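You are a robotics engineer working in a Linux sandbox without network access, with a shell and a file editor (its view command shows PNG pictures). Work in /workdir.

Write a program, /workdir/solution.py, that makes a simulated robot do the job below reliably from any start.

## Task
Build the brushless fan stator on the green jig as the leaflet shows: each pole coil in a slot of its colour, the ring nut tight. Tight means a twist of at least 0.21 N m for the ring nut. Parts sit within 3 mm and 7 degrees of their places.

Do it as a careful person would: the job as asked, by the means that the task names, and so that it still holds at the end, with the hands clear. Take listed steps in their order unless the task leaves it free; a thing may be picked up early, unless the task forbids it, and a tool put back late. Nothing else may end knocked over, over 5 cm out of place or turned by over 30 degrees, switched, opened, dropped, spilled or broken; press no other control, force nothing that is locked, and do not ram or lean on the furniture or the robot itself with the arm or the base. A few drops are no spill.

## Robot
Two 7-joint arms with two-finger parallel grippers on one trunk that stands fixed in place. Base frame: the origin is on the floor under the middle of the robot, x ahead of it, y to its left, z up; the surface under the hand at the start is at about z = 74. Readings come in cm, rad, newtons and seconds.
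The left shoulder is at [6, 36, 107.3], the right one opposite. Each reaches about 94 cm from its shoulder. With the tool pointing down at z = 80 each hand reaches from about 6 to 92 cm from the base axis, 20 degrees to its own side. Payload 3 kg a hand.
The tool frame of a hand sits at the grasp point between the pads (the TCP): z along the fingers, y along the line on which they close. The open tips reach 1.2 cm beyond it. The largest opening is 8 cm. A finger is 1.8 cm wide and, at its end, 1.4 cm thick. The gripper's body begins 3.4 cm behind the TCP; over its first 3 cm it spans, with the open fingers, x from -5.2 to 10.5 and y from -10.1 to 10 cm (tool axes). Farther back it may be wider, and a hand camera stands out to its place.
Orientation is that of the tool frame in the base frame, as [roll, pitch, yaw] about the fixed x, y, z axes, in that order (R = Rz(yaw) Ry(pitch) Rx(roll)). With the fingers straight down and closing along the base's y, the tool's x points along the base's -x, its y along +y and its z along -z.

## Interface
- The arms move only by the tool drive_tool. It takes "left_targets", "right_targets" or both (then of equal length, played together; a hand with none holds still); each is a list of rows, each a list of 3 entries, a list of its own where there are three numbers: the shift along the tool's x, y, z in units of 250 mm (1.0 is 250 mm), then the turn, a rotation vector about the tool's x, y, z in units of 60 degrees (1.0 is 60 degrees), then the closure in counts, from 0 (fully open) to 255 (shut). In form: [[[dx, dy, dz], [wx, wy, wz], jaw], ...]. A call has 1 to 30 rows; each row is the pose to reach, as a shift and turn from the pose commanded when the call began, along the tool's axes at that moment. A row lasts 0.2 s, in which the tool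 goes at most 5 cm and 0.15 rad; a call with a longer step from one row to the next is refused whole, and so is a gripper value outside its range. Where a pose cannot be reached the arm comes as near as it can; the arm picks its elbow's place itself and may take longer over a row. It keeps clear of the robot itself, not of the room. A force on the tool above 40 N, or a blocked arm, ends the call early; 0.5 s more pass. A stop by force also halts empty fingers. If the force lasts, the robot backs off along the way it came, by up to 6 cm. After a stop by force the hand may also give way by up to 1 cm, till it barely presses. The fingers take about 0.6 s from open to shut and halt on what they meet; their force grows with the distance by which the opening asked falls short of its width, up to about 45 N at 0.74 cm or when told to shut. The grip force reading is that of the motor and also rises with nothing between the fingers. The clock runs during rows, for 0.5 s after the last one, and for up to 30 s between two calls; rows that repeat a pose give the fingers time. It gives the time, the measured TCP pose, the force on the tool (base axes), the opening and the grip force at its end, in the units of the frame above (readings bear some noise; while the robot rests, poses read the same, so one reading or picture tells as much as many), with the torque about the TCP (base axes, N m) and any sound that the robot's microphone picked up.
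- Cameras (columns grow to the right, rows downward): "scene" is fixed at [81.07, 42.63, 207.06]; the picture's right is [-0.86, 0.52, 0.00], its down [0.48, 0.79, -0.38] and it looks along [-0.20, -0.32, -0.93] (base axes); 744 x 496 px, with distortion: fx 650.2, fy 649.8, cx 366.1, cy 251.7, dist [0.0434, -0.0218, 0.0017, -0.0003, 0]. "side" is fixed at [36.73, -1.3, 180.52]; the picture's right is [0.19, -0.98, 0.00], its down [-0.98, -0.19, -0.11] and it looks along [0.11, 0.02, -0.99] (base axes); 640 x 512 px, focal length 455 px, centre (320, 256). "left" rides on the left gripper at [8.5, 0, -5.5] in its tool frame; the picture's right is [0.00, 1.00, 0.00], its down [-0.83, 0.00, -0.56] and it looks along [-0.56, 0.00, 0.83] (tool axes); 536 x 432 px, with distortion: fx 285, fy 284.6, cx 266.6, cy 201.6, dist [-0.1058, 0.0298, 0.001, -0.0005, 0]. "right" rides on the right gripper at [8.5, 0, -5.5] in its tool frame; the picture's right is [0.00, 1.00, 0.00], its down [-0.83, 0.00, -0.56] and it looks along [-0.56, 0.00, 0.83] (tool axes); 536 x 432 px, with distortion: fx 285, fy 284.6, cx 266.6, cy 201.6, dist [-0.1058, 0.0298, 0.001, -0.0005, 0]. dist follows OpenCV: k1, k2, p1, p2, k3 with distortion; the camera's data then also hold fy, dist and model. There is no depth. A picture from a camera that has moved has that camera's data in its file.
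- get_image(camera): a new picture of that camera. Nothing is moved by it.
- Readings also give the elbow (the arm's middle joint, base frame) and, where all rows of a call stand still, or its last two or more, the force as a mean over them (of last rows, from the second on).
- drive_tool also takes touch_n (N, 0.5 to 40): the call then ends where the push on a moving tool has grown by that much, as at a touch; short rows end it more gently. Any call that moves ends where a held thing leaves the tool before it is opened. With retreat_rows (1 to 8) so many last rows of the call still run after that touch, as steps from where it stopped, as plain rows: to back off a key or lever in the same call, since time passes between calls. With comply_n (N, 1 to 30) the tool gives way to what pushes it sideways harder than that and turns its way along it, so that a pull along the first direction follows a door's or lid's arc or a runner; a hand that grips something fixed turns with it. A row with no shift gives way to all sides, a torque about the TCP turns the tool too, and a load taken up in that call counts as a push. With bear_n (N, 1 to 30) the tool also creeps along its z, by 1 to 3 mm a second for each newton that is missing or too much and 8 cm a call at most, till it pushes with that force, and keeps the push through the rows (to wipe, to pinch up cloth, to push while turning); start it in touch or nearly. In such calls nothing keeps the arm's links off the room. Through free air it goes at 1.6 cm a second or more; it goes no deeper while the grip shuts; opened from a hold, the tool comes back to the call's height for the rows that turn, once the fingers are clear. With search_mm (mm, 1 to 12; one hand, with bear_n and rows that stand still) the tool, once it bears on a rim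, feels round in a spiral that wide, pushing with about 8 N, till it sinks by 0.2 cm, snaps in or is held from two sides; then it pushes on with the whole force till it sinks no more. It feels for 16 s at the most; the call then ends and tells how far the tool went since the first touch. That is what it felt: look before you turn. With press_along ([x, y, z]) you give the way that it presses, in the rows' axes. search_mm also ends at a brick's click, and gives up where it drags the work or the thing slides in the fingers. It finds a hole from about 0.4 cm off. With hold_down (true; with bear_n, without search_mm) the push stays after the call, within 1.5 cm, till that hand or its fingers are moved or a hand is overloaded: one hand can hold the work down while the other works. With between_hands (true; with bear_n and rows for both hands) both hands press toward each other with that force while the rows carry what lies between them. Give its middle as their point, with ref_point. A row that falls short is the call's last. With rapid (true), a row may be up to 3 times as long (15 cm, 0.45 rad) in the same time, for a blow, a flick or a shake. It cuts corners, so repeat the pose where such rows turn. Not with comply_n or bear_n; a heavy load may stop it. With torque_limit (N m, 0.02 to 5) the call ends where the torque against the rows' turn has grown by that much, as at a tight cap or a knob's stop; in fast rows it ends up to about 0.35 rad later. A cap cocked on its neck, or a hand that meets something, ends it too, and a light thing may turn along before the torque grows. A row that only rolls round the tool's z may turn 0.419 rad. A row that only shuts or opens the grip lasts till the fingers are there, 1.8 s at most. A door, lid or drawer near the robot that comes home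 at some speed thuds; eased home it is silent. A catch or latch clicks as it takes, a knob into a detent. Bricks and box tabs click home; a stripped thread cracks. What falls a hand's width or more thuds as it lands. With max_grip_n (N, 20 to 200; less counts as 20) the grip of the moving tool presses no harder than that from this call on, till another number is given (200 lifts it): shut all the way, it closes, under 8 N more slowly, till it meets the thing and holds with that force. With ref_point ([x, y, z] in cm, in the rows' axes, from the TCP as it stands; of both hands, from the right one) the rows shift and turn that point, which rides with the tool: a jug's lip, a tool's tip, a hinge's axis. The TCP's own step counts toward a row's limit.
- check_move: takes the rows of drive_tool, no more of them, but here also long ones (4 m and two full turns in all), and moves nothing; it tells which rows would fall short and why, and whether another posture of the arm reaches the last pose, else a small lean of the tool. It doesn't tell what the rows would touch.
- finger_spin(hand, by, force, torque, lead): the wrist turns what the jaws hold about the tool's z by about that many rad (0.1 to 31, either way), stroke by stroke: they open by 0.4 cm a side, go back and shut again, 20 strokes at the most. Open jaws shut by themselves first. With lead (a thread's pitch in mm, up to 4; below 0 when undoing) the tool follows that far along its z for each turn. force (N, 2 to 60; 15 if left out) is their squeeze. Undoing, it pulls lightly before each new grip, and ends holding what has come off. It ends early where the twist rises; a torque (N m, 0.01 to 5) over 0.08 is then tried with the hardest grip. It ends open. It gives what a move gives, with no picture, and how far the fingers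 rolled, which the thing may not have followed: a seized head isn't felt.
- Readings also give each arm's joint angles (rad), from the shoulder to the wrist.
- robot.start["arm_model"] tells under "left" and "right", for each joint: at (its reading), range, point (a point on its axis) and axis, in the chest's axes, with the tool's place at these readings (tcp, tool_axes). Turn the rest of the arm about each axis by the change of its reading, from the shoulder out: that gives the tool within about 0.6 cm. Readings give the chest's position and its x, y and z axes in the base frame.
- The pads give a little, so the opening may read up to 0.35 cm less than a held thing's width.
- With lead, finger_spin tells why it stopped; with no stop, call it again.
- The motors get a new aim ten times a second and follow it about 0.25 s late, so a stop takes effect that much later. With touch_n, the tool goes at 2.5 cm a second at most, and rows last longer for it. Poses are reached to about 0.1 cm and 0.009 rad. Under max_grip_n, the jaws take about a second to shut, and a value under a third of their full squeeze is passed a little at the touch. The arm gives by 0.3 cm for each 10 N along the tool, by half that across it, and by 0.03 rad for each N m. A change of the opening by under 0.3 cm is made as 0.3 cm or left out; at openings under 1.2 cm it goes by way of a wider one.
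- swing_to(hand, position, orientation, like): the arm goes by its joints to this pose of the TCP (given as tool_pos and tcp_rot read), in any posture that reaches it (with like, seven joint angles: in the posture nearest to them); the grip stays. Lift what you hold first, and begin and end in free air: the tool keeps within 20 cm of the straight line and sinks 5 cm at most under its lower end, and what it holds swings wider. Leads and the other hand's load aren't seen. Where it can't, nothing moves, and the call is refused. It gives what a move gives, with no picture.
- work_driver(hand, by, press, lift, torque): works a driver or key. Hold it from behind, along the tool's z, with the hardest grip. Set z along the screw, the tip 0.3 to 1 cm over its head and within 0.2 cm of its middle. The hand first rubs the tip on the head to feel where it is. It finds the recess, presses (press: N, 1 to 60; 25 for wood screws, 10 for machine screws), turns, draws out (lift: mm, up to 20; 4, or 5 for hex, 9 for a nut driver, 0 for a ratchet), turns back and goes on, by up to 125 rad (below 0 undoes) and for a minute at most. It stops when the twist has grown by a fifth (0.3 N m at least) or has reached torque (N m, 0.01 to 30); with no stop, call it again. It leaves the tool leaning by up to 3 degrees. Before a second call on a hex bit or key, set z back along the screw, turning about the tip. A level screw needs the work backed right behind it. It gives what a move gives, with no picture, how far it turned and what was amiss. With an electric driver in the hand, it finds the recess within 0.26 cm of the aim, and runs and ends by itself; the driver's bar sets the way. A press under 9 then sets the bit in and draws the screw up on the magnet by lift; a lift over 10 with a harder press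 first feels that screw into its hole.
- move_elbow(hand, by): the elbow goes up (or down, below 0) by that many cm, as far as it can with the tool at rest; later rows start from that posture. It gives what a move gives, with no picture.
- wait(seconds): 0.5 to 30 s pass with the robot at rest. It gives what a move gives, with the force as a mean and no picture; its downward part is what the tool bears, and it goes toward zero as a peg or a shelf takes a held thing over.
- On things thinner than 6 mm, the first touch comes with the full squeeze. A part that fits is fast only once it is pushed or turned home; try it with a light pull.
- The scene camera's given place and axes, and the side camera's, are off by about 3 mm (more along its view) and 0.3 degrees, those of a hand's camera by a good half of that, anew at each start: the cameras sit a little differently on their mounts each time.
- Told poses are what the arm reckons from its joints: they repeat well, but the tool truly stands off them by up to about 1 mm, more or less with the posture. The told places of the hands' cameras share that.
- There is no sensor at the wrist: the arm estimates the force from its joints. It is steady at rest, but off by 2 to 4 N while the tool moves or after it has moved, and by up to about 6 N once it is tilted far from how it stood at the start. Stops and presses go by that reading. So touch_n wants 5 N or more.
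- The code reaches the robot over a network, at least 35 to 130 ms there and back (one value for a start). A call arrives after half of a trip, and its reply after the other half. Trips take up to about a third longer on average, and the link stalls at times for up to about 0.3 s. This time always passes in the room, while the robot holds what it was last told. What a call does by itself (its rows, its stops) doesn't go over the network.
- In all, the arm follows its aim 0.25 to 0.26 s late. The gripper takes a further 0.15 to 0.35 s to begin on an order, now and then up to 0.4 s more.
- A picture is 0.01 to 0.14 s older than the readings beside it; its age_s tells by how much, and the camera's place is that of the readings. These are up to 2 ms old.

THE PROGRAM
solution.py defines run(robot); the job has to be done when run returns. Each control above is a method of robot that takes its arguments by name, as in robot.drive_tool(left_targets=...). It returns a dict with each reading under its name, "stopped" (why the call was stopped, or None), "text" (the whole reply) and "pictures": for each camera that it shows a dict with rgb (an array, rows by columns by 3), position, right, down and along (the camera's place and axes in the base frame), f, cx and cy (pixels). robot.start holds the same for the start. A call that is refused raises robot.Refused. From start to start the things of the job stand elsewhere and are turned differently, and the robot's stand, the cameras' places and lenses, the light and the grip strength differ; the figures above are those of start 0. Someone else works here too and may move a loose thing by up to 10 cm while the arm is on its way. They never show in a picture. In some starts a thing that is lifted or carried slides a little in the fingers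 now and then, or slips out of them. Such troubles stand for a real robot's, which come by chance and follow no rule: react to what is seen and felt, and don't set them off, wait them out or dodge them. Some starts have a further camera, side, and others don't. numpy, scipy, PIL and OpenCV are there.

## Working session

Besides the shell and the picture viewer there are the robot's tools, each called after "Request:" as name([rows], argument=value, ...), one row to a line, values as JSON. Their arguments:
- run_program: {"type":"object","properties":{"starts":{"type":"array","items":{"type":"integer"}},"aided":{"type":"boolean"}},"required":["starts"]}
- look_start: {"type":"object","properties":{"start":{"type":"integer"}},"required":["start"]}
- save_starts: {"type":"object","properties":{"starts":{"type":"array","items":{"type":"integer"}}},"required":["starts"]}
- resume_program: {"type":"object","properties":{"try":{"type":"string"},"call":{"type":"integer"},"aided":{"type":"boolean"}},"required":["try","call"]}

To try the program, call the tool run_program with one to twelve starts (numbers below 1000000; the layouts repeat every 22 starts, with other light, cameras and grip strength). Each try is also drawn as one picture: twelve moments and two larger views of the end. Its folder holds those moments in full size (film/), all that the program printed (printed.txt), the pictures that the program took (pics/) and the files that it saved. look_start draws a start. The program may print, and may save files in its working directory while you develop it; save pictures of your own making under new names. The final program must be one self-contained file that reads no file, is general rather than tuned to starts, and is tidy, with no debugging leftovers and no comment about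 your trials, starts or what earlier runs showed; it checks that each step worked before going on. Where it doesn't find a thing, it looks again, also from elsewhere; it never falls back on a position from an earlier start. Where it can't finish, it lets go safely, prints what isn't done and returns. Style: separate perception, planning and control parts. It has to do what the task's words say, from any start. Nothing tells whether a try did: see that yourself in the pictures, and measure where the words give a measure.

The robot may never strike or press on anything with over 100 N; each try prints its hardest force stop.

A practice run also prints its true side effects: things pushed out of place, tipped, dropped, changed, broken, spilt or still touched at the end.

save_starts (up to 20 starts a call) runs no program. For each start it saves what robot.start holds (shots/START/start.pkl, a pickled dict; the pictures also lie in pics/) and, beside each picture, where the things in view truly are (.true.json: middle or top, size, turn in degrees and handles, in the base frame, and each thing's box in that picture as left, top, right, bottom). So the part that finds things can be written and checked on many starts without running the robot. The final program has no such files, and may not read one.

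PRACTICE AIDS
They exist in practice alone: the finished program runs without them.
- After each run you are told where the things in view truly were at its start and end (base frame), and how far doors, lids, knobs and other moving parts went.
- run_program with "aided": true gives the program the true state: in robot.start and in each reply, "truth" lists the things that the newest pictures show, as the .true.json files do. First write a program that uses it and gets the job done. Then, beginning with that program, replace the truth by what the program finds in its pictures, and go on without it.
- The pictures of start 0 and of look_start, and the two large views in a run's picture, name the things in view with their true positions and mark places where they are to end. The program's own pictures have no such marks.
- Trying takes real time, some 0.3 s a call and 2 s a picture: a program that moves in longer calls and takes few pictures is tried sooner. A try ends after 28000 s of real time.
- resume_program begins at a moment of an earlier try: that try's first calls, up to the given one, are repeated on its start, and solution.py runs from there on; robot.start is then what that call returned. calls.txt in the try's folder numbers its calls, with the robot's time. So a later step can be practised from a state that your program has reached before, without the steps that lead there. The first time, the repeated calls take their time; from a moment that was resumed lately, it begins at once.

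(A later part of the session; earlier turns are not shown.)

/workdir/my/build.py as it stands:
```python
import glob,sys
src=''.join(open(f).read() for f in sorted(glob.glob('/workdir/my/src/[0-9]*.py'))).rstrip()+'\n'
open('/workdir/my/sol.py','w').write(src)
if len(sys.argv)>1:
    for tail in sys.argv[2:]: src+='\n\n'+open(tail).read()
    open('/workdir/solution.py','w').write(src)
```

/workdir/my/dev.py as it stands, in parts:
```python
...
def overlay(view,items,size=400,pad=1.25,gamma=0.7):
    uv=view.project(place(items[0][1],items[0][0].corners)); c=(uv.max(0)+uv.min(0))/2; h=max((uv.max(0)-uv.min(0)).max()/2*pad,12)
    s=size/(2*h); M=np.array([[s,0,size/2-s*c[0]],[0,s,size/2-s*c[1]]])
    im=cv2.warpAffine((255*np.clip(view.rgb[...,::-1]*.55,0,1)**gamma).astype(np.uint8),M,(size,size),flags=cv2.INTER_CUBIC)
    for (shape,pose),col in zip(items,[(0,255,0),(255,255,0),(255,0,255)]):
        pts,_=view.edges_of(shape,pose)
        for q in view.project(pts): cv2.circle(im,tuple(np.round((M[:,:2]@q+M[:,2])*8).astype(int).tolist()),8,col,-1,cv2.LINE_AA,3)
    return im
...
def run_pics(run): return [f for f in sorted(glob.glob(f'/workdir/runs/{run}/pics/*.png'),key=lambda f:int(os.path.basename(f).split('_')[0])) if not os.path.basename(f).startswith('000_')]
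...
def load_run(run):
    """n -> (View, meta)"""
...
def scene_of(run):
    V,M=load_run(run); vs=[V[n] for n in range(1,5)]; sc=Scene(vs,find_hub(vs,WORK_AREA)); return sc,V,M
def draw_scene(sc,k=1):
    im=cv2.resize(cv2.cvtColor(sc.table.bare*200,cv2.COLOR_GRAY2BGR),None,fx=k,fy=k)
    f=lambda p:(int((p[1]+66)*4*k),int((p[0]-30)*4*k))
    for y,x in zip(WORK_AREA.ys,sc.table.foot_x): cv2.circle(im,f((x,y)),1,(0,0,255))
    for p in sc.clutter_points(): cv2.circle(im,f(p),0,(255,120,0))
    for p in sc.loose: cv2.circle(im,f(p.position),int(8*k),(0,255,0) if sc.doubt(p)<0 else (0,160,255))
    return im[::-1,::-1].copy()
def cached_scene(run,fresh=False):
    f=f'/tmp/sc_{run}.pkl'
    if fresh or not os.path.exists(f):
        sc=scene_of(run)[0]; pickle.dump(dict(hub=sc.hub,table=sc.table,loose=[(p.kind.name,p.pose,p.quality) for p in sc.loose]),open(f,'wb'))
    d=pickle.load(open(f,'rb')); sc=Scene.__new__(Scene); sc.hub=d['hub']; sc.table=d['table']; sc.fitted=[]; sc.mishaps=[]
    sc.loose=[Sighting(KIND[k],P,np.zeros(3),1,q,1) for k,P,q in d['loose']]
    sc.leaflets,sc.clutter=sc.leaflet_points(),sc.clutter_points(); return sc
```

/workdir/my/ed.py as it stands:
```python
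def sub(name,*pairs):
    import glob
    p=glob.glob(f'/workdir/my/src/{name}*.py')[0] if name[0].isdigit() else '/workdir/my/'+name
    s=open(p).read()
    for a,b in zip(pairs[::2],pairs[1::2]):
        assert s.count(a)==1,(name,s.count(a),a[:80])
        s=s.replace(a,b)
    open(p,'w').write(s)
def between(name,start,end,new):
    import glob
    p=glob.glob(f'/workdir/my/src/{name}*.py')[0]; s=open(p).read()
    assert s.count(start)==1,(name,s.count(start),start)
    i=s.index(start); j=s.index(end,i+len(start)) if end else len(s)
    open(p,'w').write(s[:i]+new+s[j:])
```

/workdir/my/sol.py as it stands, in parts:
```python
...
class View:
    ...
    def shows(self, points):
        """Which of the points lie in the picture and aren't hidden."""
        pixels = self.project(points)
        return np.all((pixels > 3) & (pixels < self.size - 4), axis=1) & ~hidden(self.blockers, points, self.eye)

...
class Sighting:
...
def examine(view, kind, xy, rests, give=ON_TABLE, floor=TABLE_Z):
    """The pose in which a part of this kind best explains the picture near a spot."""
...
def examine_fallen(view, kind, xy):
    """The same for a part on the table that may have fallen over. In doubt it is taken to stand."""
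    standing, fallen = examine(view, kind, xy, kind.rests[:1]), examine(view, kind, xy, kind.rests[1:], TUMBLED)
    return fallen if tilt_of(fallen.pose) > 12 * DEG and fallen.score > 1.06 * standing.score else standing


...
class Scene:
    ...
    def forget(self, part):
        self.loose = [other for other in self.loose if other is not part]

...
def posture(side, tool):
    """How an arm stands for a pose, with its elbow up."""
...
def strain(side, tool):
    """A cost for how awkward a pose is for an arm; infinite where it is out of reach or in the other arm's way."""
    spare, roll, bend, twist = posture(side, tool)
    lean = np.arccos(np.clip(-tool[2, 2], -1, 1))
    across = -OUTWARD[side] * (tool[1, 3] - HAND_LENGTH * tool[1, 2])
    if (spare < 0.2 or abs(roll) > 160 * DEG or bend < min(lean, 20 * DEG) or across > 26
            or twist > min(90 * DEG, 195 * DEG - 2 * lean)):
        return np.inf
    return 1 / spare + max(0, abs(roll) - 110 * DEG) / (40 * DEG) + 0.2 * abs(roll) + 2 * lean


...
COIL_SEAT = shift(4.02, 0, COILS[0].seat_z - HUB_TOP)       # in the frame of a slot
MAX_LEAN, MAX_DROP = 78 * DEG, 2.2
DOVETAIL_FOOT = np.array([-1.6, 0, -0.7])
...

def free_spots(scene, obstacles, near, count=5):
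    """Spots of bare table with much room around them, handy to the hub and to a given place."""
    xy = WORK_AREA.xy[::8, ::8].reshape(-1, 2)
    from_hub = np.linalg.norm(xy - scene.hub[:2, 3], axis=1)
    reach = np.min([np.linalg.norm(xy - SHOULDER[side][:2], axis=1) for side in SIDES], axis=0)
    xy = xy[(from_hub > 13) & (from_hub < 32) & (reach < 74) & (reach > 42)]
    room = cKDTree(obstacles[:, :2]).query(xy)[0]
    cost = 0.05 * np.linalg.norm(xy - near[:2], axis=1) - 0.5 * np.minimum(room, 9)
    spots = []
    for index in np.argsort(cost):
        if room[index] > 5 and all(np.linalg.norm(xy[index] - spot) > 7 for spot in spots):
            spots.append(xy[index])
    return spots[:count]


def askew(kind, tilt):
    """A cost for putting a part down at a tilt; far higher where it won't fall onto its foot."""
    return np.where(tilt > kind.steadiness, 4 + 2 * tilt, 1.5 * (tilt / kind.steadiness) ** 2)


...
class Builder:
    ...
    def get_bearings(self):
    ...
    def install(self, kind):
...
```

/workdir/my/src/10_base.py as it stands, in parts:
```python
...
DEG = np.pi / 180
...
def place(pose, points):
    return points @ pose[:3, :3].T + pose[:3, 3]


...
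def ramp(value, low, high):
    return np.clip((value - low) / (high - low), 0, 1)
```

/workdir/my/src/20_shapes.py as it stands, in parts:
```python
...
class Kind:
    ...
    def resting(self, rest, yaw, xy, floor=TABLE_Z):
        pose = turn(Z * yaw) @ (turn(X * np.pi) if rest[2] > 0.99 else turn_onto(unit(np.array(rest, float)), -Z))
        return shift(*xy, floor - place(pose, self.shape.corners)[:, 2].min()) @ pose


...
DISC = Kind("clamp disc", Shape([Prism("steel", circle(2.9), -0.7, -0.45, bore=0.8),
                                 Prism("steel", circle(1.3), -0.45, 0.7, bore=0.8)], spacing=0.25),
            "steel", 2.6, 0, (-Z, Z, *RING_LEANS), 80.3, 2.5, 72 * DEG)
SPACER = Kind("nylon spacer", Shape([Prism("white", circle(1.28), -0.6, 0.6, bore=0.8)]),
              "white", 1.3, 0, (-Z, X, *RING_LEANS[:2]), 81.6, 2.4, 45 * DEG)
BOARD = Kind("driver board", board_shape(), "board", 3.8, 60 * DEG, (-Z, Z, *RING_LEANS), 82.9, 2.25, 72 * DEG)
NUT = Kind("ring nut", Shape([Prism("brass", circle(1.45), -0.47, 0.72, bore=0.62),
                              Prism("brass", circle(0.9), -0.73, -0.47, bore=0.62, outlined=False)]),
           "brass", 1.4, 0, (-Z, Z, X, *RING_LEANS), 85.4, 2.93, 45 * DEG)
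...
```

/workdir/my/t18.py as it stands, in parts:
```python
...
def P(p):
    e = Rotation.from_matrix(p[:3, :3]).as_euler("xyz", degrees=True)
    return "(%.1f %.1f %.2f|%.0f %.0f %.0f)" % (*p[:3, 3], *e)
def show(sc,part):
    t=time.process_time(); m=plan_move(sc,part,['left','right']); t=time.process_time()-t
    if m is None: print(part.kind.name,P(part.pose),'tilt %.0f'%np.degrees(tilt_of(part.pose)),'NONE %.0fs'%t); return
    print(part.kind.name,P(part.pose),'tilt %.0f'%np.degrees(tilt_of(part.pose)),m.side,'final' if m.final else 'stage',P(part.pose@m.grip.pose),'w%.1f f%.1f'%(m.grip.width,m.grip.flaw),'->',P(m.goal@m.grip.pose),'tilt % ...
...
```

```bash
cd /workdir/my; cat > p2.py <<'E'
from ed import *
sub('60','4 + 2 * tilt, 1.5','2 + 4 * tilt, 1.5','MAX_LEAN, MAX_DROP = 78 * DEG, 2.2','MAX_LEAN, MAX_DROP = 82 * DEG, 2.6','near, count=5)','near, count=8)')
E
python3 p2.py; python3 build.py; cat > t21.py <<'E'
from t18 import *
import warnings; warnings.simplefilter('ignore')
for run,xy in (('018_start15',(58,20)),('019_start18',(71,-21.5)),('019_start16',(60,-30)),('019_start19',(78,-10)),('017_start10',(66,10))):
    sc=cached_scene(run); print(run,sc.hub[:2,3])
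    sc.loose=[p for p in sc.loose if not p.kind.is_coil and p.kind is not DISC]
    for K,r in ((DISC,Z),(NUT,Z),(NUT,X)):
        part=Sighting(K,K.resting(r,0.7,xy),np.zeros(3),1,.8,1); sc.loose.append(part); m=show(sc,part); sc.forget(part)
        if m: print('     ',np.round(posture(m.side,m.goal@m.grip.pose),2),'drop %.1f'%(place(m.goal,K.shape.corners)[:,2].min()-74))
E
python3 t21.py
```

```text
018_start15 [65.717 -2.079]
clamp disc (58.0 20.0 74.70|180 0 40) tilt 180 left stage (58.5 20.4 75.84|180 30 40) w5.8 f0.4 -> (51.2 20.2 79.07|180 -78 -170) tilt 72 c9.9 1s
      [6.21 1.06 2.06 0.39] drop 1.9
ring nut (58.0 20.0 74.72|180 0 40) tilt 180 left stage (58.3 20.2 75.84|180 30 40) w2.9 f0.1 -> (57.2 19.3 76.10|180 -50 40) tilt 100 c12.4 0s
      [26.01  0.18  0.78  1.56] drop 0.0
ring nut (58.0 20.0 75.45|-40 90 0) tilt 90 left stage (58.5 20.4 76.06|180 10 40) w2.9 f0.1 -> (57.8 19.9 75.97|180 -50 40) tilt 30 c3.5 1s
      [25.7   0.18  0.78  1.57] drop 0.0
019_start18 [ 70.043 -12.207]
clamp disc (71.0 -21.5 74.70|180 0 40) tilt 180 right stage (71.7 -22.3 75.84|180 30 -50) w5.8 f0.8 -> (52.5 -8.7 79.07|180 -78 -110) tilt 72 c10.9 1s
      [ 2.61 -0.33  2.14  0.57] drop 1.5
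ring nut (71.0 -21.5 74.72|180 0 40) tilt 180 right stage (71.2 -21.8 75.84|180 30 -50) w2.9 f0.1 -> (71.3 -33.2 76.10|180 -50 -50) tilt 100 c13.8 1s
      [17.18  0.06  0.7   1.51] drop 0.0
ring nut (71.0 -21.5 75.45|-40 90 0) tilt 90 right stage (70.9 -21.9 76.19|174 -20 -118) w3.1 f1.1 -> (67.6 -28.7 76.68|173 32 -124) tilt 44 c8.2 12s
      [19.17  1.05  0.56  1.03] drop 1.2
019_start16 [ 65.708 -16.771]
clamp disc (60.0 -30.0 74.70|180 0 40) tilt 180 right stage (59.9 -29.9 75.84|180 30 -50) w5.8 f0.4 -> (53.0 -35.8 79.07|180 -78 -170) tilt 72 c12.0 1s
      [ 4.99 -0.68  2.14  0.13] drop 2.5
ring nut (60.0 -30.0 74.72|180 0 40) tilt 180 right stage (59.7 -30.5 75.84|-180 30 -120) w2.9 f0.2 -> (56.5 -30.9 76.23|180 -54 120) tilt 96 c12.6 4s
      [16.77 -1.25  1.3   0.71] drop 0.0
ring nut (60.0 -30.0 75.45|-40 90 0) tilt 90 right stage (60.0 -30.0 76.75|-180 -25 -140) w2.9 f0.1 -> (55.6 -31.0 75.97|-180 31 -110) tilt 34 c4.0 1s
      [29.25  1.48  0.48  1.2 ] drop 0.0
019_start19 [66.163  3.135]
clamp disc (78.0 -10.0 74.70|180 0 40) tilt 180 right stage (77.8 -10.2 76.37|-180 10 -140) w5.8 f0.6 -> (63.7 -22.5 77.40|-180 -66 -80) tilt 104 c14.4 1s
      [12.58 -0.18  1.39  1.06] drop 0.0
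ring nut (78.0 -10.0 74.72|180 0 40) tilt 180 right stage (77.9 -10.4 75.85|-180 20 -110) w2.9 f0.2 -> (65.4 -15.2 76.25|180 -56 -50) tilt 104 c15.7 6s
      [16.38 -0.07  0.98  1.33] drop 0.0
ring nut (78.0 -10.0 75.45|-40 90 0) tilt 90 right stage (78.5 -9.8 76.65|-174 0 40) w2.9 f0.2 -> (65.5 -15.6 76.40|-170 -52 -58) tilt 38 c9.7 12s
      [17.58 -0.16  0.86  1.37] drop 0.0
017_start10 [75.864 -1.901]
clamp disc (66.0 10.0 74.70|180 0 40) tilt 180 left stage (66.5 10.4 75.84|180 30 40) w5.8 f0.4 -> (57.2 20.2 79.07|180 -78 -170) tilt 72 c13.7 1s
      [0.58 1.17 2.32 0.44] drop 1.9
ring nut (66.0 10.0 74.72|180 0 40) tilt 180 left stage (65.8 10.6 75.84|180 30 110) w2.9 f0.2 -> (59.3 5.2 76.23|180 -54 50) tilt 96 c12.6 4s
      [15.3   0.08  1.05  1.15] drop 0.0
ring nut (66.0 10.0 75.45|-40 90 0) tilt 90 left stage (66.5 10.4 76.06|180 10 40) w2.9 f0.1 -> (59.8 5.9 75.97|180 -50 40) tilt 30 c4.4 1s
      [17.66  0.03  0.87  1.27] drop 0.0
```

```bash
cd /workdir/my; cat > p3.py <<'E'
from ed import *
sub('50','''    return 1 / spare + max(0, abs(roll) - 110 * DEG) / (40 * DEG) + 0.2 * abs(roll) + 2 * lean
''','''    return 1 / spare + ramp(abs(roll), 110 * DEG, 160 * DEG) * 1.25 + 0.2 * abs(roll) + 2 * lean + 0.4 * twist ** 2
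''')
E
python3 p3.py; cat > rings.py <<'E'
Builder.build = lambda s: (s.get_bearings(), [s.install(k) for k in (DISC, SPACER, BOARD, NUT)])
DROP_P, DROP_DECK, DROP_TILT = 1.0, 0.3, 1.0
E
python3 build.py run log.py drop.py rings.py
```

```text
(no output)
```

Request:
run_program(starts=[16,18,20,21], aided=true)

```text
start 16: the program ran to its end; ended at 960 s after 229 calls; force stops 0; side effects: none; picture: runs/021_start16/film.png
truly, at the start (base frame, cm): red pole coil middle [77.7, -25.8, 75.5], turned 91.0 degrees; yellow pole coil middle [47.7, -19.7, 75.5], turned 32.0 degrees; blue pole coil middle [60.5, -7.7, 75.5], turned 4.0 degrees; red pole coil middle [70.1, 4.3, 75.5], turned 161.0 degrees; yellow pole coil middle [51.2, 9.5, 75.5], turned 150.0 degrees; blue pole coil middle [51.2, -4.8, 75.5], turned 177.0 degrees; clamp disc middle [50.9, -41.2, 74.7], turned -107.0 degrees; nylon spacer middle [66.3, -27.6, 74.6], turned -75.0 degrees; driver board middle [74.5, -38.2, 74.7], turned 164.0 degrees; ring nut middle [71.2, -6.3, 74.7], turned -142.0 degrees; spares box lid flap middle [44.7, 16.9, 74.1], turned to 0.0 degrees (shut 90.0, open 0.0); spares box lid middle [44.7, 26.5, 74.1], turned to 0.0 degrees (shut 90.0, open 0.0); spares box right lid wing middle [34.2, 26.2, 74.1], turned to 0.0 degrees (shut 90.0, open 0.0); spares box left lid wing middle [55.2, 26.2, 74.1], turned to 0.0 degrees (shut 90.0, open 0.0); stator hub middle [65.7, -17.0, 80.0], turned -90.0 degrees; top cover middle [61.9, -62.5, 76.0], turned -90.0 degrees
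truly, at the end (base frame, cm): red pole coil middle [77.7, -25.8, 75.5], turned 91.0 degrees; yellow pole coil middle [47.7, -19.7, 75.5], turned 32.0 degrees; blue pole coil middle [60.5, -7.7, 75.5], turned 4.0 degrees; red pole coil middle [70.1, 4.3, 75.5], turned 161.0 degrees; yellow pole coil middle [51.2, 9.5, 75.5], turned 150.0 degrees; blue pole coil middle [51.2, -4.8, 75.5], turned 177.0 degrees; clamp disc middle [65.7, -17.1, 80.3], turned -56.0 degrees; nylon spacer middle [62.1, 11.3, 74.6], turned -161.0 degrees; driver board middle [74.5, -38.2, 74.7], turned 164.0 degrees; ring nut middle [71.2, -6.3, 74.7], turned -142.0 degrees; leaflet middle [76.6, 49.0, 87.3], turned -90.0 degrees; top cover middle [61.9, -62.5, 76.0], turned -90.0 degrees; rotor ring middle [76.7, -54.5, 74.8], turned -90.0 degrees; spares box left side middle [56.3, 47.2, 74.1], turned to 0.0 degrees (shut 90.0, open 0.0); wound fan stator middle [76.7, -70.5, 82.5], turned -90.0 degrees; spares box left back ear middle [56.2, 36.6, 74.1], turned to 0.0 degrees (shut 90.0, open 0.0)
truly, parts that move: spares box lid flap turns from 90 (shut) to 0 (open) degrees: 0 at the start, 0 to 0 on the way, 0 at the end; spares box lid turns from 90 (shut) to 0 (open) degrees: 0 at the start, 0 to 0 on the way, 0 at the end; spares box right lid wing turns from 90 (shut) to 0 (open) degrees: 0 at the start, 0 to 0 on the way, 0 at the end; spares box left lid wing turns from 90 (shut) to 0 (open) degrees: 0 at the start, 0 to 0 on the way, 0 at the end; spares box back wall turns from 90 (shut) to 0 (open) degrees: -0 at the start, -0 to -0 on the way, -0 at the end; spares box left back ear turns from 90 (shut) to 0 (open) degrees: 0 at the start, 0 to 0 on the way, 0 at the end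; spares box left side turns from 90 (shut) to 0 (open) degrees: 0 at the start, 0 to 0 on the way, 0 at the end; spares box left front ear turns from 90 (shut) to 0 (open) degrees: -0 at the start, -0 to -0 on the way, -0 at the end
Setback with the clamp disc: dropped on purpose
Setback with the nylon spacer: dropped on purpose
Stopped: the nylon spacer couldn't be fitted. Not done: fit the red coil, fit the yellow coil, fit the yellow coil, fit the blue coil, fit the blue coil, fit the clamp disc, fit the nylon spacer, fit the driver board, fit the ring nut, tighten the ring nut.

start 18: the program ran to its end; ended at 409 s after 197 calls; force stops 0; side effects: none; picture: runs/021_start18/film.png
truly, at the start (base frame, cm): red pole coil middle [85.2, -7.6, 75.5], turned 119.0 degrees; yellow pole coil middle [53.3, -21.3, 75.5], turned -95.0 degrees; blue pole coil middle [59.6, 14.3, 75.5], turned -147.0 degrees; red pole coil middle [77.6, -4.3, 75.5], turned 34.0 degrees; yellow pole coil middle [77.5, 15.2, 75.5], turned 37.0 degrees; blue pole coil middle [85.6, 5.7, 75.5], turned -22.0 degrees; clamp disc middle [70.1, -27.3, 74.7], turned -22.0 degrees; nylon spacer middle [57.7, -29.4, 74.6], turned -114.0 degrees; driver board middle [81.9, -22.7, 74.7], turned 101.0 degrees; ring nut middle [69.8, -1.4, 74.7], turned 17.0 degrees; stator hub middle [70.7, -12.0, 80.0], turned -90.0 degrees; spares box lid flap middle [49.7, 21.9, 74.1], turned to 0.0 degrees (shut 90.0, open 0.0); spares box left lid wing middle [60.3, 31.2, 74.1], turned to 0.0 degrees (shut 90.0, open 0.0); spares box lid middle [49.7, 31.5, 74.1], turned to 0.0 degrees (shut 90.0, open 0.0); spares box left back ear middle [61.3, 41.6, 74.1], turned to 0.0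 degrees (shut 90.0, open 0.0); spares box right lid wing middle [39.2, 31.2, 74.1], turned to 0.0 degrees (shut 90.0, open 0.0)
truly, at the end (base frame, cm): red pole coil middle [85.2, -7.6, 75.5], turned 119.0 degrees; yellow pole coil middle [53.3, -21.3, 75.5], turned -95.0 degrees; blue pole coil middle [59.6, 14.3, 75.5], turned -147.0 degrees; red pole coil middle [77.6, -4.3, 75.5], turned 34.0 degrees; yellow pole coil middle [77.5, 15.2, 75.5], turned 37.0 degrees; blue pole coil middle [85.6, 5.7, 75.5], turned -22.0 degrees; clamp disc middle [70.7, -12.0, 80.3], turned 3.0 degrees; nylon spacer middle [70.7, -12.0, 81.6], turned -120.0 degrees; driver board middle [70.7, -12.0, 82.9], turned 89.0 degrees; ring nut middle [70.7, -12.0, 85.4], turned 92.0 degrees; stator hub middle [70.7, -12.0, 80.0], turned -90.0 degrees; leaflet middle [99.8, -12.2, 87.3], turned -90.0 degrees; top cover middle [66.9, -57.5, 76.0], turned -90.0 degrees; rotor ring middle [81.7, -49.5, 74.8], turned -90.0 degrees; wound fan stator middle [81.7, -65.5, 82.5], turned -90.0 degrees; wooden stator ring middle [81.7, -65.5, 75.0], turned -90.0 degrees
truly, parts that move: spares box lid flap turns from 90 (shut) to 0 (open) degrees: 0 at the start, 0 to 0 on the way, 0 at the end; spares box left lid wing turns from 90 (shut) to 0 (open) degrees: 0 at the start, 0 to 0 on the way, 0 at the end; spares box lid turns from 90 (shut) to 0 (open) degrees: 0 at the start, 0 to 0 on the way, 0 at the end; spares box left back ear turns from 90 (shut) to 0 (open) degrees: 0 at the start, 0 to 0 on the way, 0 at the end; spares box right lid wing turns from 90 (shut) to 0 (open) degrees: 0 at the start, 0 to 0 on the way, 0 at the end; spares box left side turns from 90 (shut) to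 0 (open) degrees: 0 at the start, 0 to 0 on the way, 0 at the end; spares box left front ear turns from 90 (shut) to 0 (open) degrees: -0 at the start, -0 to -0 on the way, -0 at the end; spares box back wall turns from 90 (shut) to 0 (open) degrees: -0 at the start, -0 to -0 on the way, -0 at the end
Setback with the clamp disc: dropped on purpose
Setback with the nylon spacer: dropped on purpose
Setback with the driver board: the fingers didn't get hold of it
Setback with the driver board: dropped on purpose
Setback with the ring nut: dropped on purpose
The stator is built and its ring nut is tight.
The left hand couldn't be taken clear: no free way for the hand

start 20: the program ran to its end; ended at 737 s after 325 calls; force stops 0; side effects: none; picture: runs/021_start20/film.png
truly, at the start (base frame, cm): red pole coil middle [51.0, -8.9, 75.5], turned -124.0 degrees; yellow pole coil middle [67.6, 6.6, 75.5], turned -6.0 degrees; blue pole coil middle [66.5, 24.2, 75.5], turned 1.0 degrees; red pole coil middle [61.3, 8.3, 75.5], turned -90.0 degrees; yellow pole coil middle [71.8, 15.5, 75.5], turned -111.0 degrees; blue pole coil middle [50.7, 12.8, 75.5], turned -163.0 degrees; clamp disc middle [80.2, 10.2, 74.7], turned -14.0 degrees; nylon spacer middle [57.2, -26.2, 74.6], turned -6.0 degrees; driver board middle [79.4, -20.9, 74.7], turned -106.0 degrees; ring nut middle [80.4, -9.0, 74.7], turned -72.0 degrees; spares box lid flap middle [49.7, 31.9, 74.1], turned to 0.0 degrees (shut 90.0, open 0.0); top cover middle [66.9, -47.5, 76.0], turned -90.0 degrees; spares box left lid wing middle [60.3, 41.2, 74.1], turned to 0.0 degrees (shut 90.0, open 0.0); spares box lid middle [49.7, 41.5, 74.1], turned to 0.0 degrees (shut 90.0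, open 0.0); stator hub middle [70.7, -2.0, 80.0], turned -90.0 degrees; rotor ring middle [81.7, -39.5, 74.8], turned -90.0 degrees
truly, at the end (base frame, cm): red pole coil middle [51.0, -8.9, 75.5], turned -124.0 degrees; yellow pole coil middle [67.6, 6.6, 75.5], turned -6.0 degrees; blue pole coil middle [66.5, 24.2, 75.5], turned 1.0 degrees; red pole coil middle [61.3, 8.3, 75.5], turned -90.0 degrees; yellow pole coil middle [71.8, 15.5, 75.5], turned -111.0 degrees; blue pole coil middle [50.7, 12.8, 75.5], turned -163.0 degrees; clamp disc middle [70.7, -2.1, 80.3], turned -11.0 degrees; nylon spacer middle [70.7, -2.1, 81.6], turned -11.0 degrees; driver board middle [70.7, -2.0, 82.9], turned -34.0 degrees; ring nut middle [70.7, -2.0, 85.4], turned -152.0 degrees; top cover middle [66.9, -47.5, 76.0], turned -90.0 degrees; leaflet middle [81.6, 64.0, 87.3], turned -90.0 degrees; spares box left back ear middle [61.3, 51.6, 74.1], turned to 0.0 degrees (shut 90.0, open 0.0); wound fan stator middle [81.7, -55.5, 82.5], turned -90.0 degrees; spares box left side middle [61.3, 62.2, 74.1], turned to 0.0 degrees (shut 90.0, open 0.0); bottom cover middle [69.1, -68.0, 77.1], turned -90.0 degrees
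truly, parts that move: spares box lid flap turns from 90 (shut) to 0 (open) degrees: 0 at the start, 0 to 0 on the way, 0 at the end; spares box left lid wing turns from 90 (shut) to 0 (open) degrees: 0 at the start, 0 to 0 on the way, 0 at the end; spares box lid turns from 90 (shut) to 0 (open) degrees: 0 at the start, 0 to 0 on the way, 0 at the end; spares box right lid wing turns from 90 (shut) to 0 (open) degrees: 0 at the start, 0 to 0 on the way, 0 at the end; spares box left back ear turns from 90 (shut) to 0 (open) degrees: 0 at the start, 0 to 0 on the way, 0 at the end; spares box left side turns from 90 (shut) to 0 (open) degrees: 0 at the start, 0 to 0 on the way, 0 at the end; spares box back wall turns from 90 (shut) to 0 (open) degrees: -0 at the start, -0 to -0 on the way, -0 at the end
Setback with the clamp disc: dropped on purpose
Setback with the nylon spacer: dropped on purpose
Setback with the nylon spacer: stopped in row 9 (right hand): the held thing left the tool; the commanded pose is now the measured one
Setback with the driver board: dropped on purpose
Setback with the ring nut: dropped on purpose
Setback with the ring nut: the fingers didn't get hold of it
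Setback with the ring nut: the fingers didn't get hold of it
Setback with the ring nut: it isn't on its seat
Setback with the ring nut: stopped in row 12 (left hand): the held thing left the tool; the commanded pose is now the measured one
Setback with the ring nut: the right arm fell short
The stator is built and its ring nut is tight.

start 21: the program ran to its end; ended at 322 s after 118 calls; force stops 0; side effects: none; picture: runs/021_start21/film.png
truly, at the start (base frame, cm): red pole coil middle [75.0, 8.7, 75.5], turned -55.0 degrees; yellow pole coil middle [59.3, 14.5, 75.5], turned 80.0 degrees; blue pole coil middle [65.2, 2.6, 75.5], turned 124.0 degrees; red pole coil middle [64.9, -16.0, 75.5], turned 42.0 degrees; yellow pole coil middle [66.7, 18.5, 75.5], turned 137.0 degrees; blue pole coil middle [57.3, -2.9, 75.5], turned 162.0 degrees; clamp disc middle [70.5, -26.7, 74.7], turned -72.0 degrees; nylon spacer middle [68.4, -40.7, 74.6], turned 22.0 degrees; driver board middle [82.6, -27.1, 74.7], turned 51.0 degrees; ring nut middle [62.6, -30.2, 74.7], turned 170.0 degrees; spares box lid flap middle [54.7, 26.9, 74.1], turned to 0.0 degrees (shut 90.0, open 0.0); spares box lid middle [54.7, 36.5, 74.1], turned to 0.0 degrees (shut 90.0, open 0.0); spares box left lid wing middle [65.2, 36.2, 74.1], turned to 0.0 degrees (shut 90.0, open 0.0); stator hub middle [75.7, -7.0, 80.0], turned -90.0 degrees; spares box right lid wing middle [44.2, 36.2, 74.1], turned to 0.0 degrees (shut 90.0, open 0.0); spares box back wall middle [54.7, 46.6, 74.1], turned to -0.0 degrees (shut 90.0, open 0.0)
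truly, at the end (base frame, cm): red pole coil middle [75.0, 8.7, 75.5], turned -55.0 degrees; yellow pole coil middle [59.3, 14.5, 75.5], turned 80.0 degrees; blue pole coil middle [65.2, 2.6, 75.5], turned 124.0 degrees; red pole coil middle [64.9, -16.0, 75.5], turned 42.0 degrees; yellow pole coil middle [66.7, 18.5, 75.5], turned 137.0 degrees; blue pole coil middle [57.3, -2.9, 75.5], turned 162.0 degrees; clamp disc middle [75.6, -7.1, 80.3], turned -52.0 degrees; nylon spacer middle [65.6, -30.5, 74.6], turned 30.0 degrees; driver board middle [82.6, -27.1, 74.7], turned 51.0 degrees; ring nut middle [62.6, -30.2, 74.7], turned 170.0 degrees; top cover middle [71.9, -52.5, 76.0], turned -90.0 degrees; leaflet middle [86.6, 59.0, 87.3], turned -90.0 degrees; spares box left side middle [66.3, 57.2, 74.1], turned to 0.0 degrees (shut 90.0, open 0.0); spares box left back ear middle [66.2, 46.6, 74.1], turned to 0.0 degrees (shut 90.0, open 0.0); spares box middle [54.7, 57.2, 74.1], turned 180.0 degrees; spares box back wall middle [54.7, 46.6, 74.1], turned to -0.0 degrees (shut 90.0, open 0.0)
truly, parts that move: spares box lid flap turns from 90 (shut) to 0 (open) degrees: 0 at the start, 0 to 0 on the way, 0 at the end; spares box lid turns from 90 (shut) to 0 (open) degrees: 0 at the start, 0 to 0 on the way, 0 at the end; spares box left lid wing turns from 90 (shut) to 0 (open) degrees: 0 at the start, 0 to 0 on the way, 0 at the end; spares box right lid wing turns from 90 (shut) to 0 (open) degrees: 0 at the start, 0 to 0 on the way, 0 at the end; spares box back wall turns from 90 (shut) to 0 (open) degrees: -0 at the start, -0 to -0 on the way, -0 at the end; spares box left back ear turns from 90 (shut) to 0 (open) degrees: 0 at the start, 0 to 0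 on the way, 0 at the end; spares box left side turns from 90 (shut) to 0 (open) degrees: 0 at the start, 0 to 0 on the way, 0 at the end
Setback with the clamp disc: dropped on purpose
Setback with the nylon spacer: dropped on purpose
Stopped: no nylon spacer was found that the hand can take. Not done: fit the red coil, fit the yellow coil, fit the yellow coil, fit the blue coil, fit the blue coil, fit the clamp disc, fit the nylon spacer, fit the driver board, fit the ring nut, tighten the ring nut.
```

```bash
cd /workdir/my; python3 rep2.py 021
```

```text
== 021_start16 960 c229 END

 c32 DROP clamp disc z89.03 r 26.9. [53.6,-38.8,74.6 1 w5.8 180>72]. [53.6,-38.7,74.6 1 w5.8 180>72].. [57.1,-40.1,74.7 -F w2.5 0>0]. ok
 c80 DROP nylon spacer z90.69 r 0.2... J26:0.48. [77.5,-0.9,75.2 8 w2.8 108>44].. [77.4,-1.0,75.2 8 w2.8 78>37].. [77.5,-1.3,75.2 - w2.8 93>44].. [77.4,-1.3,75.2 - w2.6 92>42]. [77.3,-1.9,75.3 - w2.8 55>43].. [77.4,-1.0,75.2 8 w2.7 77>43].. [77.9,-1.1,75.2 8 w2.8 79>34]. [72.5,-23.5,75.3 - w2.6 43>23]... J45:0.50. [77.4,-0.9,75.2 8 w2.8 72>39]. [77.4,-1.2,75.2 1 w2.8 87>39]. [77.4,-1.6,75.2 - w2.8 73>37].. [77.4,-1.0,75.2 8 w2.8 76>34]. [77.4,-1.2,75.2 - w2.8 91>42].. [77.5,-1.3,75.2 - w2.8 88>29]. [77.4,-1.2,75.2 7 w2.7 93>42]. [77.4,-1.4,75.2 - w2.8 97>44].. [77.4,-1.0,75.2 8 w2.8 77>45]. [77.3,-1.8,75.3 - w2.6 60>33].. [77.4,-1.1,75.2 8 w2.8 78>44]. [77.3,-1.2,75.2 - w2.5 89>28].. [77.4,-1.0,75.2 8 w2.7 102>44].. [77.4,-1.3,75.2 - w2.6 93>43]..
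   954 c228 PRINT Stopped: the nylon spacer couldn't be fitted. Not done: fit the red coil, fit the yellow coil, fit the yellow coil, fit the blue coil, 
== 021_start18 409 c197 END

 c32 DROP clamp disc z89.46 r 0.2... J18-........ [39.1,-11.5,74.7 -F w2.5 0>0]. ok
 c101 DROP nylon spacer z89.88 r 8.6. [64.6,-29.9,74.6 -F w2.4 0>0]. ok !c138 the fingers didn't get hold of 
 c151 DROP driver board z91.00 r 0.2. ok
 c168 DROP ring nut z87.81 r 10.7... [61.2,22.4,74.7 -F w2.9 0>0]. ok
== 021_start20 736 c325 END

 c33 DROP clamp disc z90.32 r 0.1. ok
 c50 DROP nylon spacer z82.62 r 27.9. [57.2,-26.3,75.0 1 w2.6 21>21]. [57.2,-26.3,74.6 1F w2.4 0>0].
 c67 SLIP[[62.92, -16.12, 83.86], 1.85, 0.0]. [61.3,-19.0,75.0 1 w2.6 17>17]. [61.3,-19.0,74.6 1F w2.4 0>0]. ok
 c107 DROP driver board z90.65 r 10.5. [73.3,-13.5,74.7 9F w2.2 0>0]. ok
 c140 DROP ring nut z90.95 r 8.1... [67.3,7.9,75.4 9 w2.9 51>23]... J38-... [83.3,-28.3,75.4 8 w2.9 90>42]. !c180 the fingers didn't get hold of . [83.7,-27.9,75.4 1 w2.9 89>41].
 c190 SLIP[[83.98, -28.07, 78.08], 0.0, 21.2] !c190 the fingers didn't get hold of . [84.0,-27.5,75.4 - w3.1 92>42].. [77.6,-23.6,74.7 -F w2.9 0>0]. !c225 it isn't on its seat... J57:0.74 [70.7,-2.0,84.2 - w2.9 178>99]
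 c255 SLIP[[66.65, -9.57, 88.59], 2.21, 0.1]. [70.1,-11.0,74.7 4 w2.9 0>8]. [70.0,-18.0,74.7 -F w2.9 0>0]. !c286 the right arm fell short. [78.8,2.1,75.0 - w3.0 29>29]. [65.9,6.1,74.7 - w2.9 0>8]... J69:0.77 [70.7,-2.0,85.4 -F w2.9 1>0] ok
== 021_start21 322 c118 END

 c32 DROP clamp disc z92.04 r 0.2. [60.9,6.2,74.6 - w5.8 179>104].. [51.4,3.2,74.6 - w5.8 180>72]. [51.5,3.0,74.6 - w5.8 180>72].. [47.5,3.6,74.7 -F w2.5 0>0]. ok
 c94 DROP nylon spacer z88.92 r 3.0... J28-..
   297 c117 PRINT Stopped: no nylon spacer was found that the hand can take. Not done: fit the red coil, fit the yellow coil, fit the yellow coil, fit th
```

```bash
cd /workdir/runs; grep -v "^.*hub \|feel" 021_start20/log.txt | sed -n '18,200p' | cut -c1-230 | grep -A100 "DROP ring nut"; grep -A14 "DROP nylon" 021_start21/log.txt | cut -c1-200;  grep -A9 "DROP nylon" 021_start16/log.txt | cut -c1-260
```

```text
276 c140 DROP ring nut (77.32 -7.05 90.95|-19 -0 18) r 8.1
281 c143 PRINT Setback with the ring nut: dropped on purpose
286 c147  revise pic29  [] cpu 1
286 c148  DONE pic30 ring nut q-0.17 [-0.35  0.05 -0.14] 2deg TRUE [83.5, -28.2, 75.4] y16.0 t90
288 c150  revise pic31  ['(67.83 7.37 75.38|2 50 163) q0.54 TRUE [83.5, -28.2, 75.4] y16.0 t90'] cpu 1
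293 c152  revise pic32  ['(67.39 7.97 75.40|2 51 91) q0.72 TRUE [83.5, -28.2, 75.4] y16.0 t90'] cpu 2
293 c152 CHOOSE ring nut (67.39 7.97 75.40|2 51 91) left stage pick (67.40 8.62 77.05|-180 5 89) w2.9 f1.6 goal (78.00 26.00 75.02|1 23 91) t51>23 cpu 2
307 c156  revise pic33  [] cpu 2
312 c158  revise pic34  [] cpu 2
318 c160  revise pic35  [] cpu 3
339 c167  JIG pic38 [] TRUE [83.5, -28.2, 75.4] y16.0 t90 cpu 2
345 c169  revise pic39  [] cpu 2
349 c171  revise pic40  [] cpu 2
353 c173  revise pic41  ['(83.31 -28.31 75.47|-19 90 88) q0.85 TRUE [83.5, -28.2, 75.4] y16.0 t90'] cpu 1
353 c173 CHOOSE ring nut (83.31 -28.31 75.47|-19 90 88) right stage pick (83.34 -28.41 76.66|180 -5 106) w2.9 f0.2 goal (78.00 -24.00 75.32|-0 42 -74) t90>42 cpu 1
365 c177  revise pic42  ['(83.50 -28.44 75.48|19 87 124) q0.78 TRUE [83.5, -28.2, 75.4] y16.0 t90'] cpu 1
370 c180 PRINT Setback with the ring nut: the fingers didn't get hold of it
378 c184  revise pic43  ['(83.70 -27.92 75.45|23 89 128) q0.82 TRUE [83.6, -27.6, 75.4] y15.0 t90'] cpu 1
378 c184 CHOOSE ring nut (83.70 -27.92 75.45|23 89 128) right stage pick (83.72 -28.02 76.65|180 -5 105) w2.9 f0.2 goal (72.00 -28.00 75.31|0 41 -104) t89>41 cpu 1
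385 c187  revise pic44  ['(83.63 -27.86 75.47|-5 88 100) q0.78 TRUE [83.6, -27.6, 75.4] y15.0 t90'] cpu 1
391 c190 STOP stopped in row 1 (right hand): the held thing left the tool; the comma (83.62 -27.99 76.75|180 -6 105) [[83.98, -28.07, 78.08], 0.0, 21.2]
391 c190 PRINT Setback with the ring nut: the fingers didn't get hold of it
398 c194  revise pic45  ['(84.05 -27.54 75.45|161 88 -88) q0.82 TRUE [83.9, -27.2, 75.4] y22.0 t90'] cpu 1
398 c194 CHOOSE ring nut (84.05 -27.54 75.45|161 88 -88) right stage pick (83.93 -26.99 76.10|174 5 90) w3.1 f1.2 goal (78.00 -24.00 75.32|-23 37 94) t92>42 cpu 13
418 c197  revise pic46  ['(84.00 -27.48 75.47|61 89 172) q0.79 TRUE [83.9, -27.2, 75.4] y22.0 t90'] cpu 1
424 c200  grasp gap 3.1 (-0.49 0.04 0.68|tip 85.1)
438 c206  revise pic47  ['(77.68 -23.68 74.73|0 -0 -3) q0.90 TRUE [77.7, -23.6, 74.7] y47.0 t180'] cpu 1
438 c206 CHOOSE ring nut (77.68 -23.68 74.73|0 -0 -3) right final pick (77.68 -23.68 75.73|-180 0 -123) w2.9 f0.0 goal (70.72 -1.99 85.40|0 0 -0) t0>0 cpu 0
443 c209  revise pic48  ['(77.64 -23.76 74.73|-0 0 4) q0.93 TRUE [77.7, -23.6, 74.7] y47.0 t180'] cpu 1
449 c212  grasp gap 2.9 (0.06 0.00 1.07|tip 0.0)
453 c214  hold pic49 (-0.08 0.00 1.20|tip 0.7) gap 2.9 q0.75 (70.82 -2.07 86.70|1 -0 -1) TRUE [70.9, -2.0, 86.8] y50.0 t179 cpu 0
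460 c219  DONE pic50 ring nut q0.41 [ 0.01  0.   -0.22] 2deg TRUE [70.7, -2.0, 84.3] y50.0 t180
469 c225  FELT ring nut False
469 c225 PRINT Setback with the ring nut: it isn't on its seat
474 c229  revise pic51  [] cpu 1
474 c230  DONE pic52 ring nut q0.40 [-0.03  0.01 -0.19] 1deg TRUE [70.7, -2.0, 84.3] y50.0 t180
486 c236  FELT ring nut False
488 c238  revise pic53  [] cpu 1
494 c240  revise pic54  [] cpu 2
512 c247  JIG pic57 ['(70.73 -2.06 84.27|-179 1 -3) q0.74 s0.89 TRUE [70.8, -2.0, 84.3] y50.0 t180'] TRUE [70.8, -2.0, 84.3] y50.0 t180 cpu 6
512 c247 CHOOSE ring nut (70.73 -2.06 84.27|-179 1 -3) left stage pick (70.75 -1.55 85.36|180 25 87) w2.9 f0.2 goal (64.00 -16.00 75.55|-99 0 -61) t178>99 cpu 1
536 c254  grasp gap 2.81 (-0.01 -0.00 1.18|tip 154.0)
539 c255 STOP stopped in row 12 (left hand): the held thing left the tool; the comma (70.73 -1.55 85.34|-180 25 87) [[66.65, -9.57, 88.59], 2.21, 0.1]
539 c255 PRINT Setback with the ring nut: stopped in row 12 (left hand): the held thing left the tool; the commanded pose is now the measured one
546 c259  revise pic58  ['(70.10 -11.01 74.73|-0 -0 4) q0.88 TRUE [70.1, -11.0, 74.7] y-118.0 t0'] cpu 1
546 c259 CHOOSE ring nut (70.10 -11.01 74.73|-0 -0 4) right stage pick (70.15 -11.71 75.82|-180 10 -86) w2.9 f0.2 goal (70.00 -18.00 74.85|-8 -0 -26) t0>8 cpu 1
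558 c263  revise pic59  ['(70.13 -10.94 74.73|0 0 2) q0.96 TRUE [70.1, -11.0, 74.7] y-118.0 t0'] cpu 1
565 c266  grasp gap 2.84 (-0.49 -0.00 1.20|tip -10.0)
573 c270 CHOOSE ring nut (70.00 -18.00 74.73|0 0 -26) right final pick (70.00 -18.00 75.73|-180 0 -116) w2.9 f0.0 goal (70.72 -1.99 85.40|0 0 -30) t0>0 cpu 0
576 c273  revise pic60  ['(70.12 -18.06 74.73|0 -0 -2) q0.96 TRUE [70.1, -18.0, 74.7] y-151.0 t0'] cpu 1
582 c276  grasp gap 2.81 (-0.03 0.00 1.04|tip 0.0)
585 c278  hold pic61 (-0.17 0.01 1.08|tip 0.5) gap 2.84 q0.94 (70.74 -2.01 86.89|1 -0 -31) TRUE [70.7, -2.1, 86.9] y-156.0 t1 cpu 0
610 c284  ROUND (70.59 -2.19 86.38|180 0 -121)
613 c286 PRINT Setback with the ring nut: the right arm fell short
618 c290  revise pic62  ['(78.86 2.17 75.03|-1 29 -156) q0.71 TRUE [70.7, -2.1, 85.4] y-157.0 t0'] cpu 2
618 c290 CHOOSE ring nut (78.86 2.17 75.03|-1 29 -156) left stage pick (79.20 2.72 76.34|168 5 35) w3.0 f0.9 goal (78.00 26.00 75.12|-1 29 -66) t29>29 cpu 15
646 c294  revise pic63  ['(65.95 6.16 74.73|-0 -0 -1) q0.63 TRUE [70.7, -2.1, 85.4] y-157.0 t0'] cpu 1
646 c294 CHOOSE ring nut (65.95 6.16 74.73|0 0 -152) left stage pick (66.08 5.91 76.00|180 10 118) w2.9 f0.2 goal (52.00 2.00 74.85|-8 0 -152) t0>8 cpu 1
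654 c297  revise pic64  [] cpu 2
659 c299  revise pic65  [] cpu 2
665 c301  revise pic66  [] cpu 3
686 c308  JIG pic69 ['(70.71 -2.00 85.40|-1 -0 -2) q0.77 s1.00 TRUE [70.7, -2.1, 85.4] y-157.0 t0'] TRUE [70.7, -2.1, 85.4] y-157.0 t0 cpu 7
686 c308 CHOOSE ring nut (70.71 -2.00 85.40|-1 -0 -2) left final pick (70.71 -1.99 86.40|-180 1 103) w2.9 f0.0 goal (70.72 -1.99 85.40|0 0 -0) t1>0 cpu 0
703 c313  grasp gap 2.9 (0.02 0.00 0.96|tip 0.0)
705 c315  hold pic70 (0.09 0.01 0.89|tip -2.5) gap 2.9 q0.68 (70.75 -1.84 87.04|2 1 -1) TRUE [70.8, -2.0, 86.9] y-156.0 t0 cpu 0
729 c321  ROUND (70.77 -1.75 86.24|180 1 101)
732 c324  DONE pic71 ring nut q0.77 [0.   0.   0.03] 1deg TRUE [70.7, -2.0, 85.4] y-152.0 t0
732 c324 PRINT The stator is built and its ring nut is tight.
736 c325 END
240 c94 DROP nylon spacer (75.06 -9.64 88.92|15 -3 26) r 3.0
245 c97 PRINT Setback with the nylon spacer: dropped on purpose
250 c101  revise pic22  [] cpu 1
250 c102  DONE pic23 nylon spacer q0.13 [-0.05 -0.11 -0.08] 1deg TRUE [65.6, -30.5, 74.6] y30.0 t0
253 c104  revise pic24  [] cpu 1
258 c106  revise pic25  [] cpu 3
276 c113  JIG pic28 [] TRUE [65.6, -30.5, 74.6] y30.0 t0 cpu 3
285 c115  revise pic29  ['(95.32 -15.26 75.05|7 38 -35) q0.62 TRUE [65.6, -30.5, 74.6] y30.0 t0', '(96.53 -0.96 75.36|0 56 59) q0.55 TRUE [65.6, -30.5, 74.6] y30.0 t0', '(94.48 9.74 75.33|0 45 0) q0.4
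297 c117  revise pic30  ['(111.41 -31.06 75.29|-178 83 -101) q0.78 TRUE [65.6, -30.5, 74.6] y30.0 t0', '(110.39 -16.68 75.31|-31 89 -115) q0.76 TRUE [65.6, -30.5, 74.6] y30.0 t0', '(108.99 -8.53 75.06
297 c117 PRINT Stopped: no nylon spacer was found that the hand can take. Not done: fit the red coil, fit the yellow coil, fit the yellow coil, fit the blue coil, fit the blue coil, fit the clamp disc
322 c118 END
184 c80 DROP nylon spacer (65.45 -16.74 90.69|19 6 -1) r 0.2
189 c83 PRINT Setback with the nylon spacer: dropped on purpose
195 c87  revise pic20  [] cpu 2
195 c88  DONE pic21 nylon spacer q0.13 [-0.04 -0.05 -0.09] 1deg TRUE [77.4, -1.2, 75.2] y167.0 t90
203 c91  feel False [0.03 0.03 0.01] z82.61
208 c94  FELT nylon spacer False
211 c96  revise pic22  ['(77.62 -0.54 75.34|-6 51 77) q0.54 TRUE [77.4, -1.2, 75.2] y167.0 t90'] cpu 2
217 c98  revise pic23  ['(77.38 -1.45 75.27|-47 89 -148) q0.45 TRUE [77.4, -1.2, 75.2] y167.0 t90'] cpu 2
235 c105  JIG pic26 ['(64.22 -18.61 78.89|-1 85 41) q0.48 s0.70 TRUE [77.4, -1.2, 75.2] y167.0 t90'] TRUE [77.4, -1.2, 75.2] y167.0 t90 cpu 4
244 c107  revise pic27  ['(77.50 -0.94 75.27|-178 72 88) q0.67 TRUE [77.4, -1.2, 75.2] y167.0 t90'] cpu 2
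```

```bash
cd /workdir/my; python3 build.py; cat > t22.py <<'E'
from t18 import *
V,M=load_run('021_start16'); K=SPACER
ims=[]
T=K.resting(X,0,(77.4,-1.2))
for n in (22,27,28,29,30,31,32,33,34,35):
    v=V[n]; 
    if not v.shows(T[None,:3,3]).all(): continue
    s=examine_fallen(v,K,np.array([77.4,-1.2])); e=examine(v,K,np.array([77.4,-1.2]),[X]); 
    print(n,P(s.pose),'%.2f %.1f'%(s.quality,s.score),'| exact',P(e.pose),'%.2f %.1f'%(e.quality,e.score),np.degrees(np.arctan2(*e.pose[1::-1,2])).round()%180)
    ims.append(overlay(v,[(K.shape,e.pose)],size=240,pad=2))
V2,M2=load_run('021_start21'); sc=scene_of('021_start21')[0]
a=np.hstack(ims[:5]); b=np.hstack([cv2.resize(cv2.imread(run_pics('021_start21')[28]),(536,432)),cv2.resize(draw_scene(sc),(664,432))])
cv2.imwrite('a.png',np.vstack([a,b]))
E
python3 t22.py 2>/dev/null
```

```text
22 (77.3 -1.4 75.28|-178 89 79) 0.48 4.1 | exact (77.3 -1.4 75.28|-178 90 79) 0.48 4.1 78.0
27 (77.5 -0.9 75.27|-178 72 87) 0.67 5.2 | exact (77.2 -1.3 75.28|-152 90 110) 0.48 4.0 83.0
28 (77.4 -1.3 75.29|-15 89 -118) 0.49 4.1 | exact (77.4 -1.3 75.28|-1 90 -104) 0.49 4.1 77.0
29 (77.5 -1.1 75.27|5 78 86) 0.85 6.6 | exact (77.4 -1.3 75.28|5 90 85) 0.64 5.2 81.0
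30 (77.5 -1.4 75.27|-177 86 -100) 0.32 2.7 | exact (77.5 -1.3 75.28|-170 90 -93) 0.26 2.1 77.0
31 (77.5 -1.3 75.29|-7 87 -112) 0.84 6.5 | exact (77.5 -1.3 75.28|-1 90 -107) 0.82 6.4 74.0
32 (77.5 -1.3 75.29|-2 88 -104) 0.40 3.3 | exact (77.5 -1.3 75.28|-4 90 -105) 0.41 3.4 78.0
33 (77.5 -1.3 75.29|169 88 -117) 0.85 6.6 | exact (77.5 -1.3 75.28|-4 90 -110) 0.85 6.6 74.0
34 (77.4 -2.0 75.35|-0 56 -104) 0.59 4.5 | exact (77.5 -1.3 75.28|175 90 -107) 0.49 4.1 78.0
35 (77.3 -1.3 75.30|173 89 -110) 0.48 4.0 | exact (77.3 -1.3 75.28|-2 90 -104) 0.48 4.0 77.0
```

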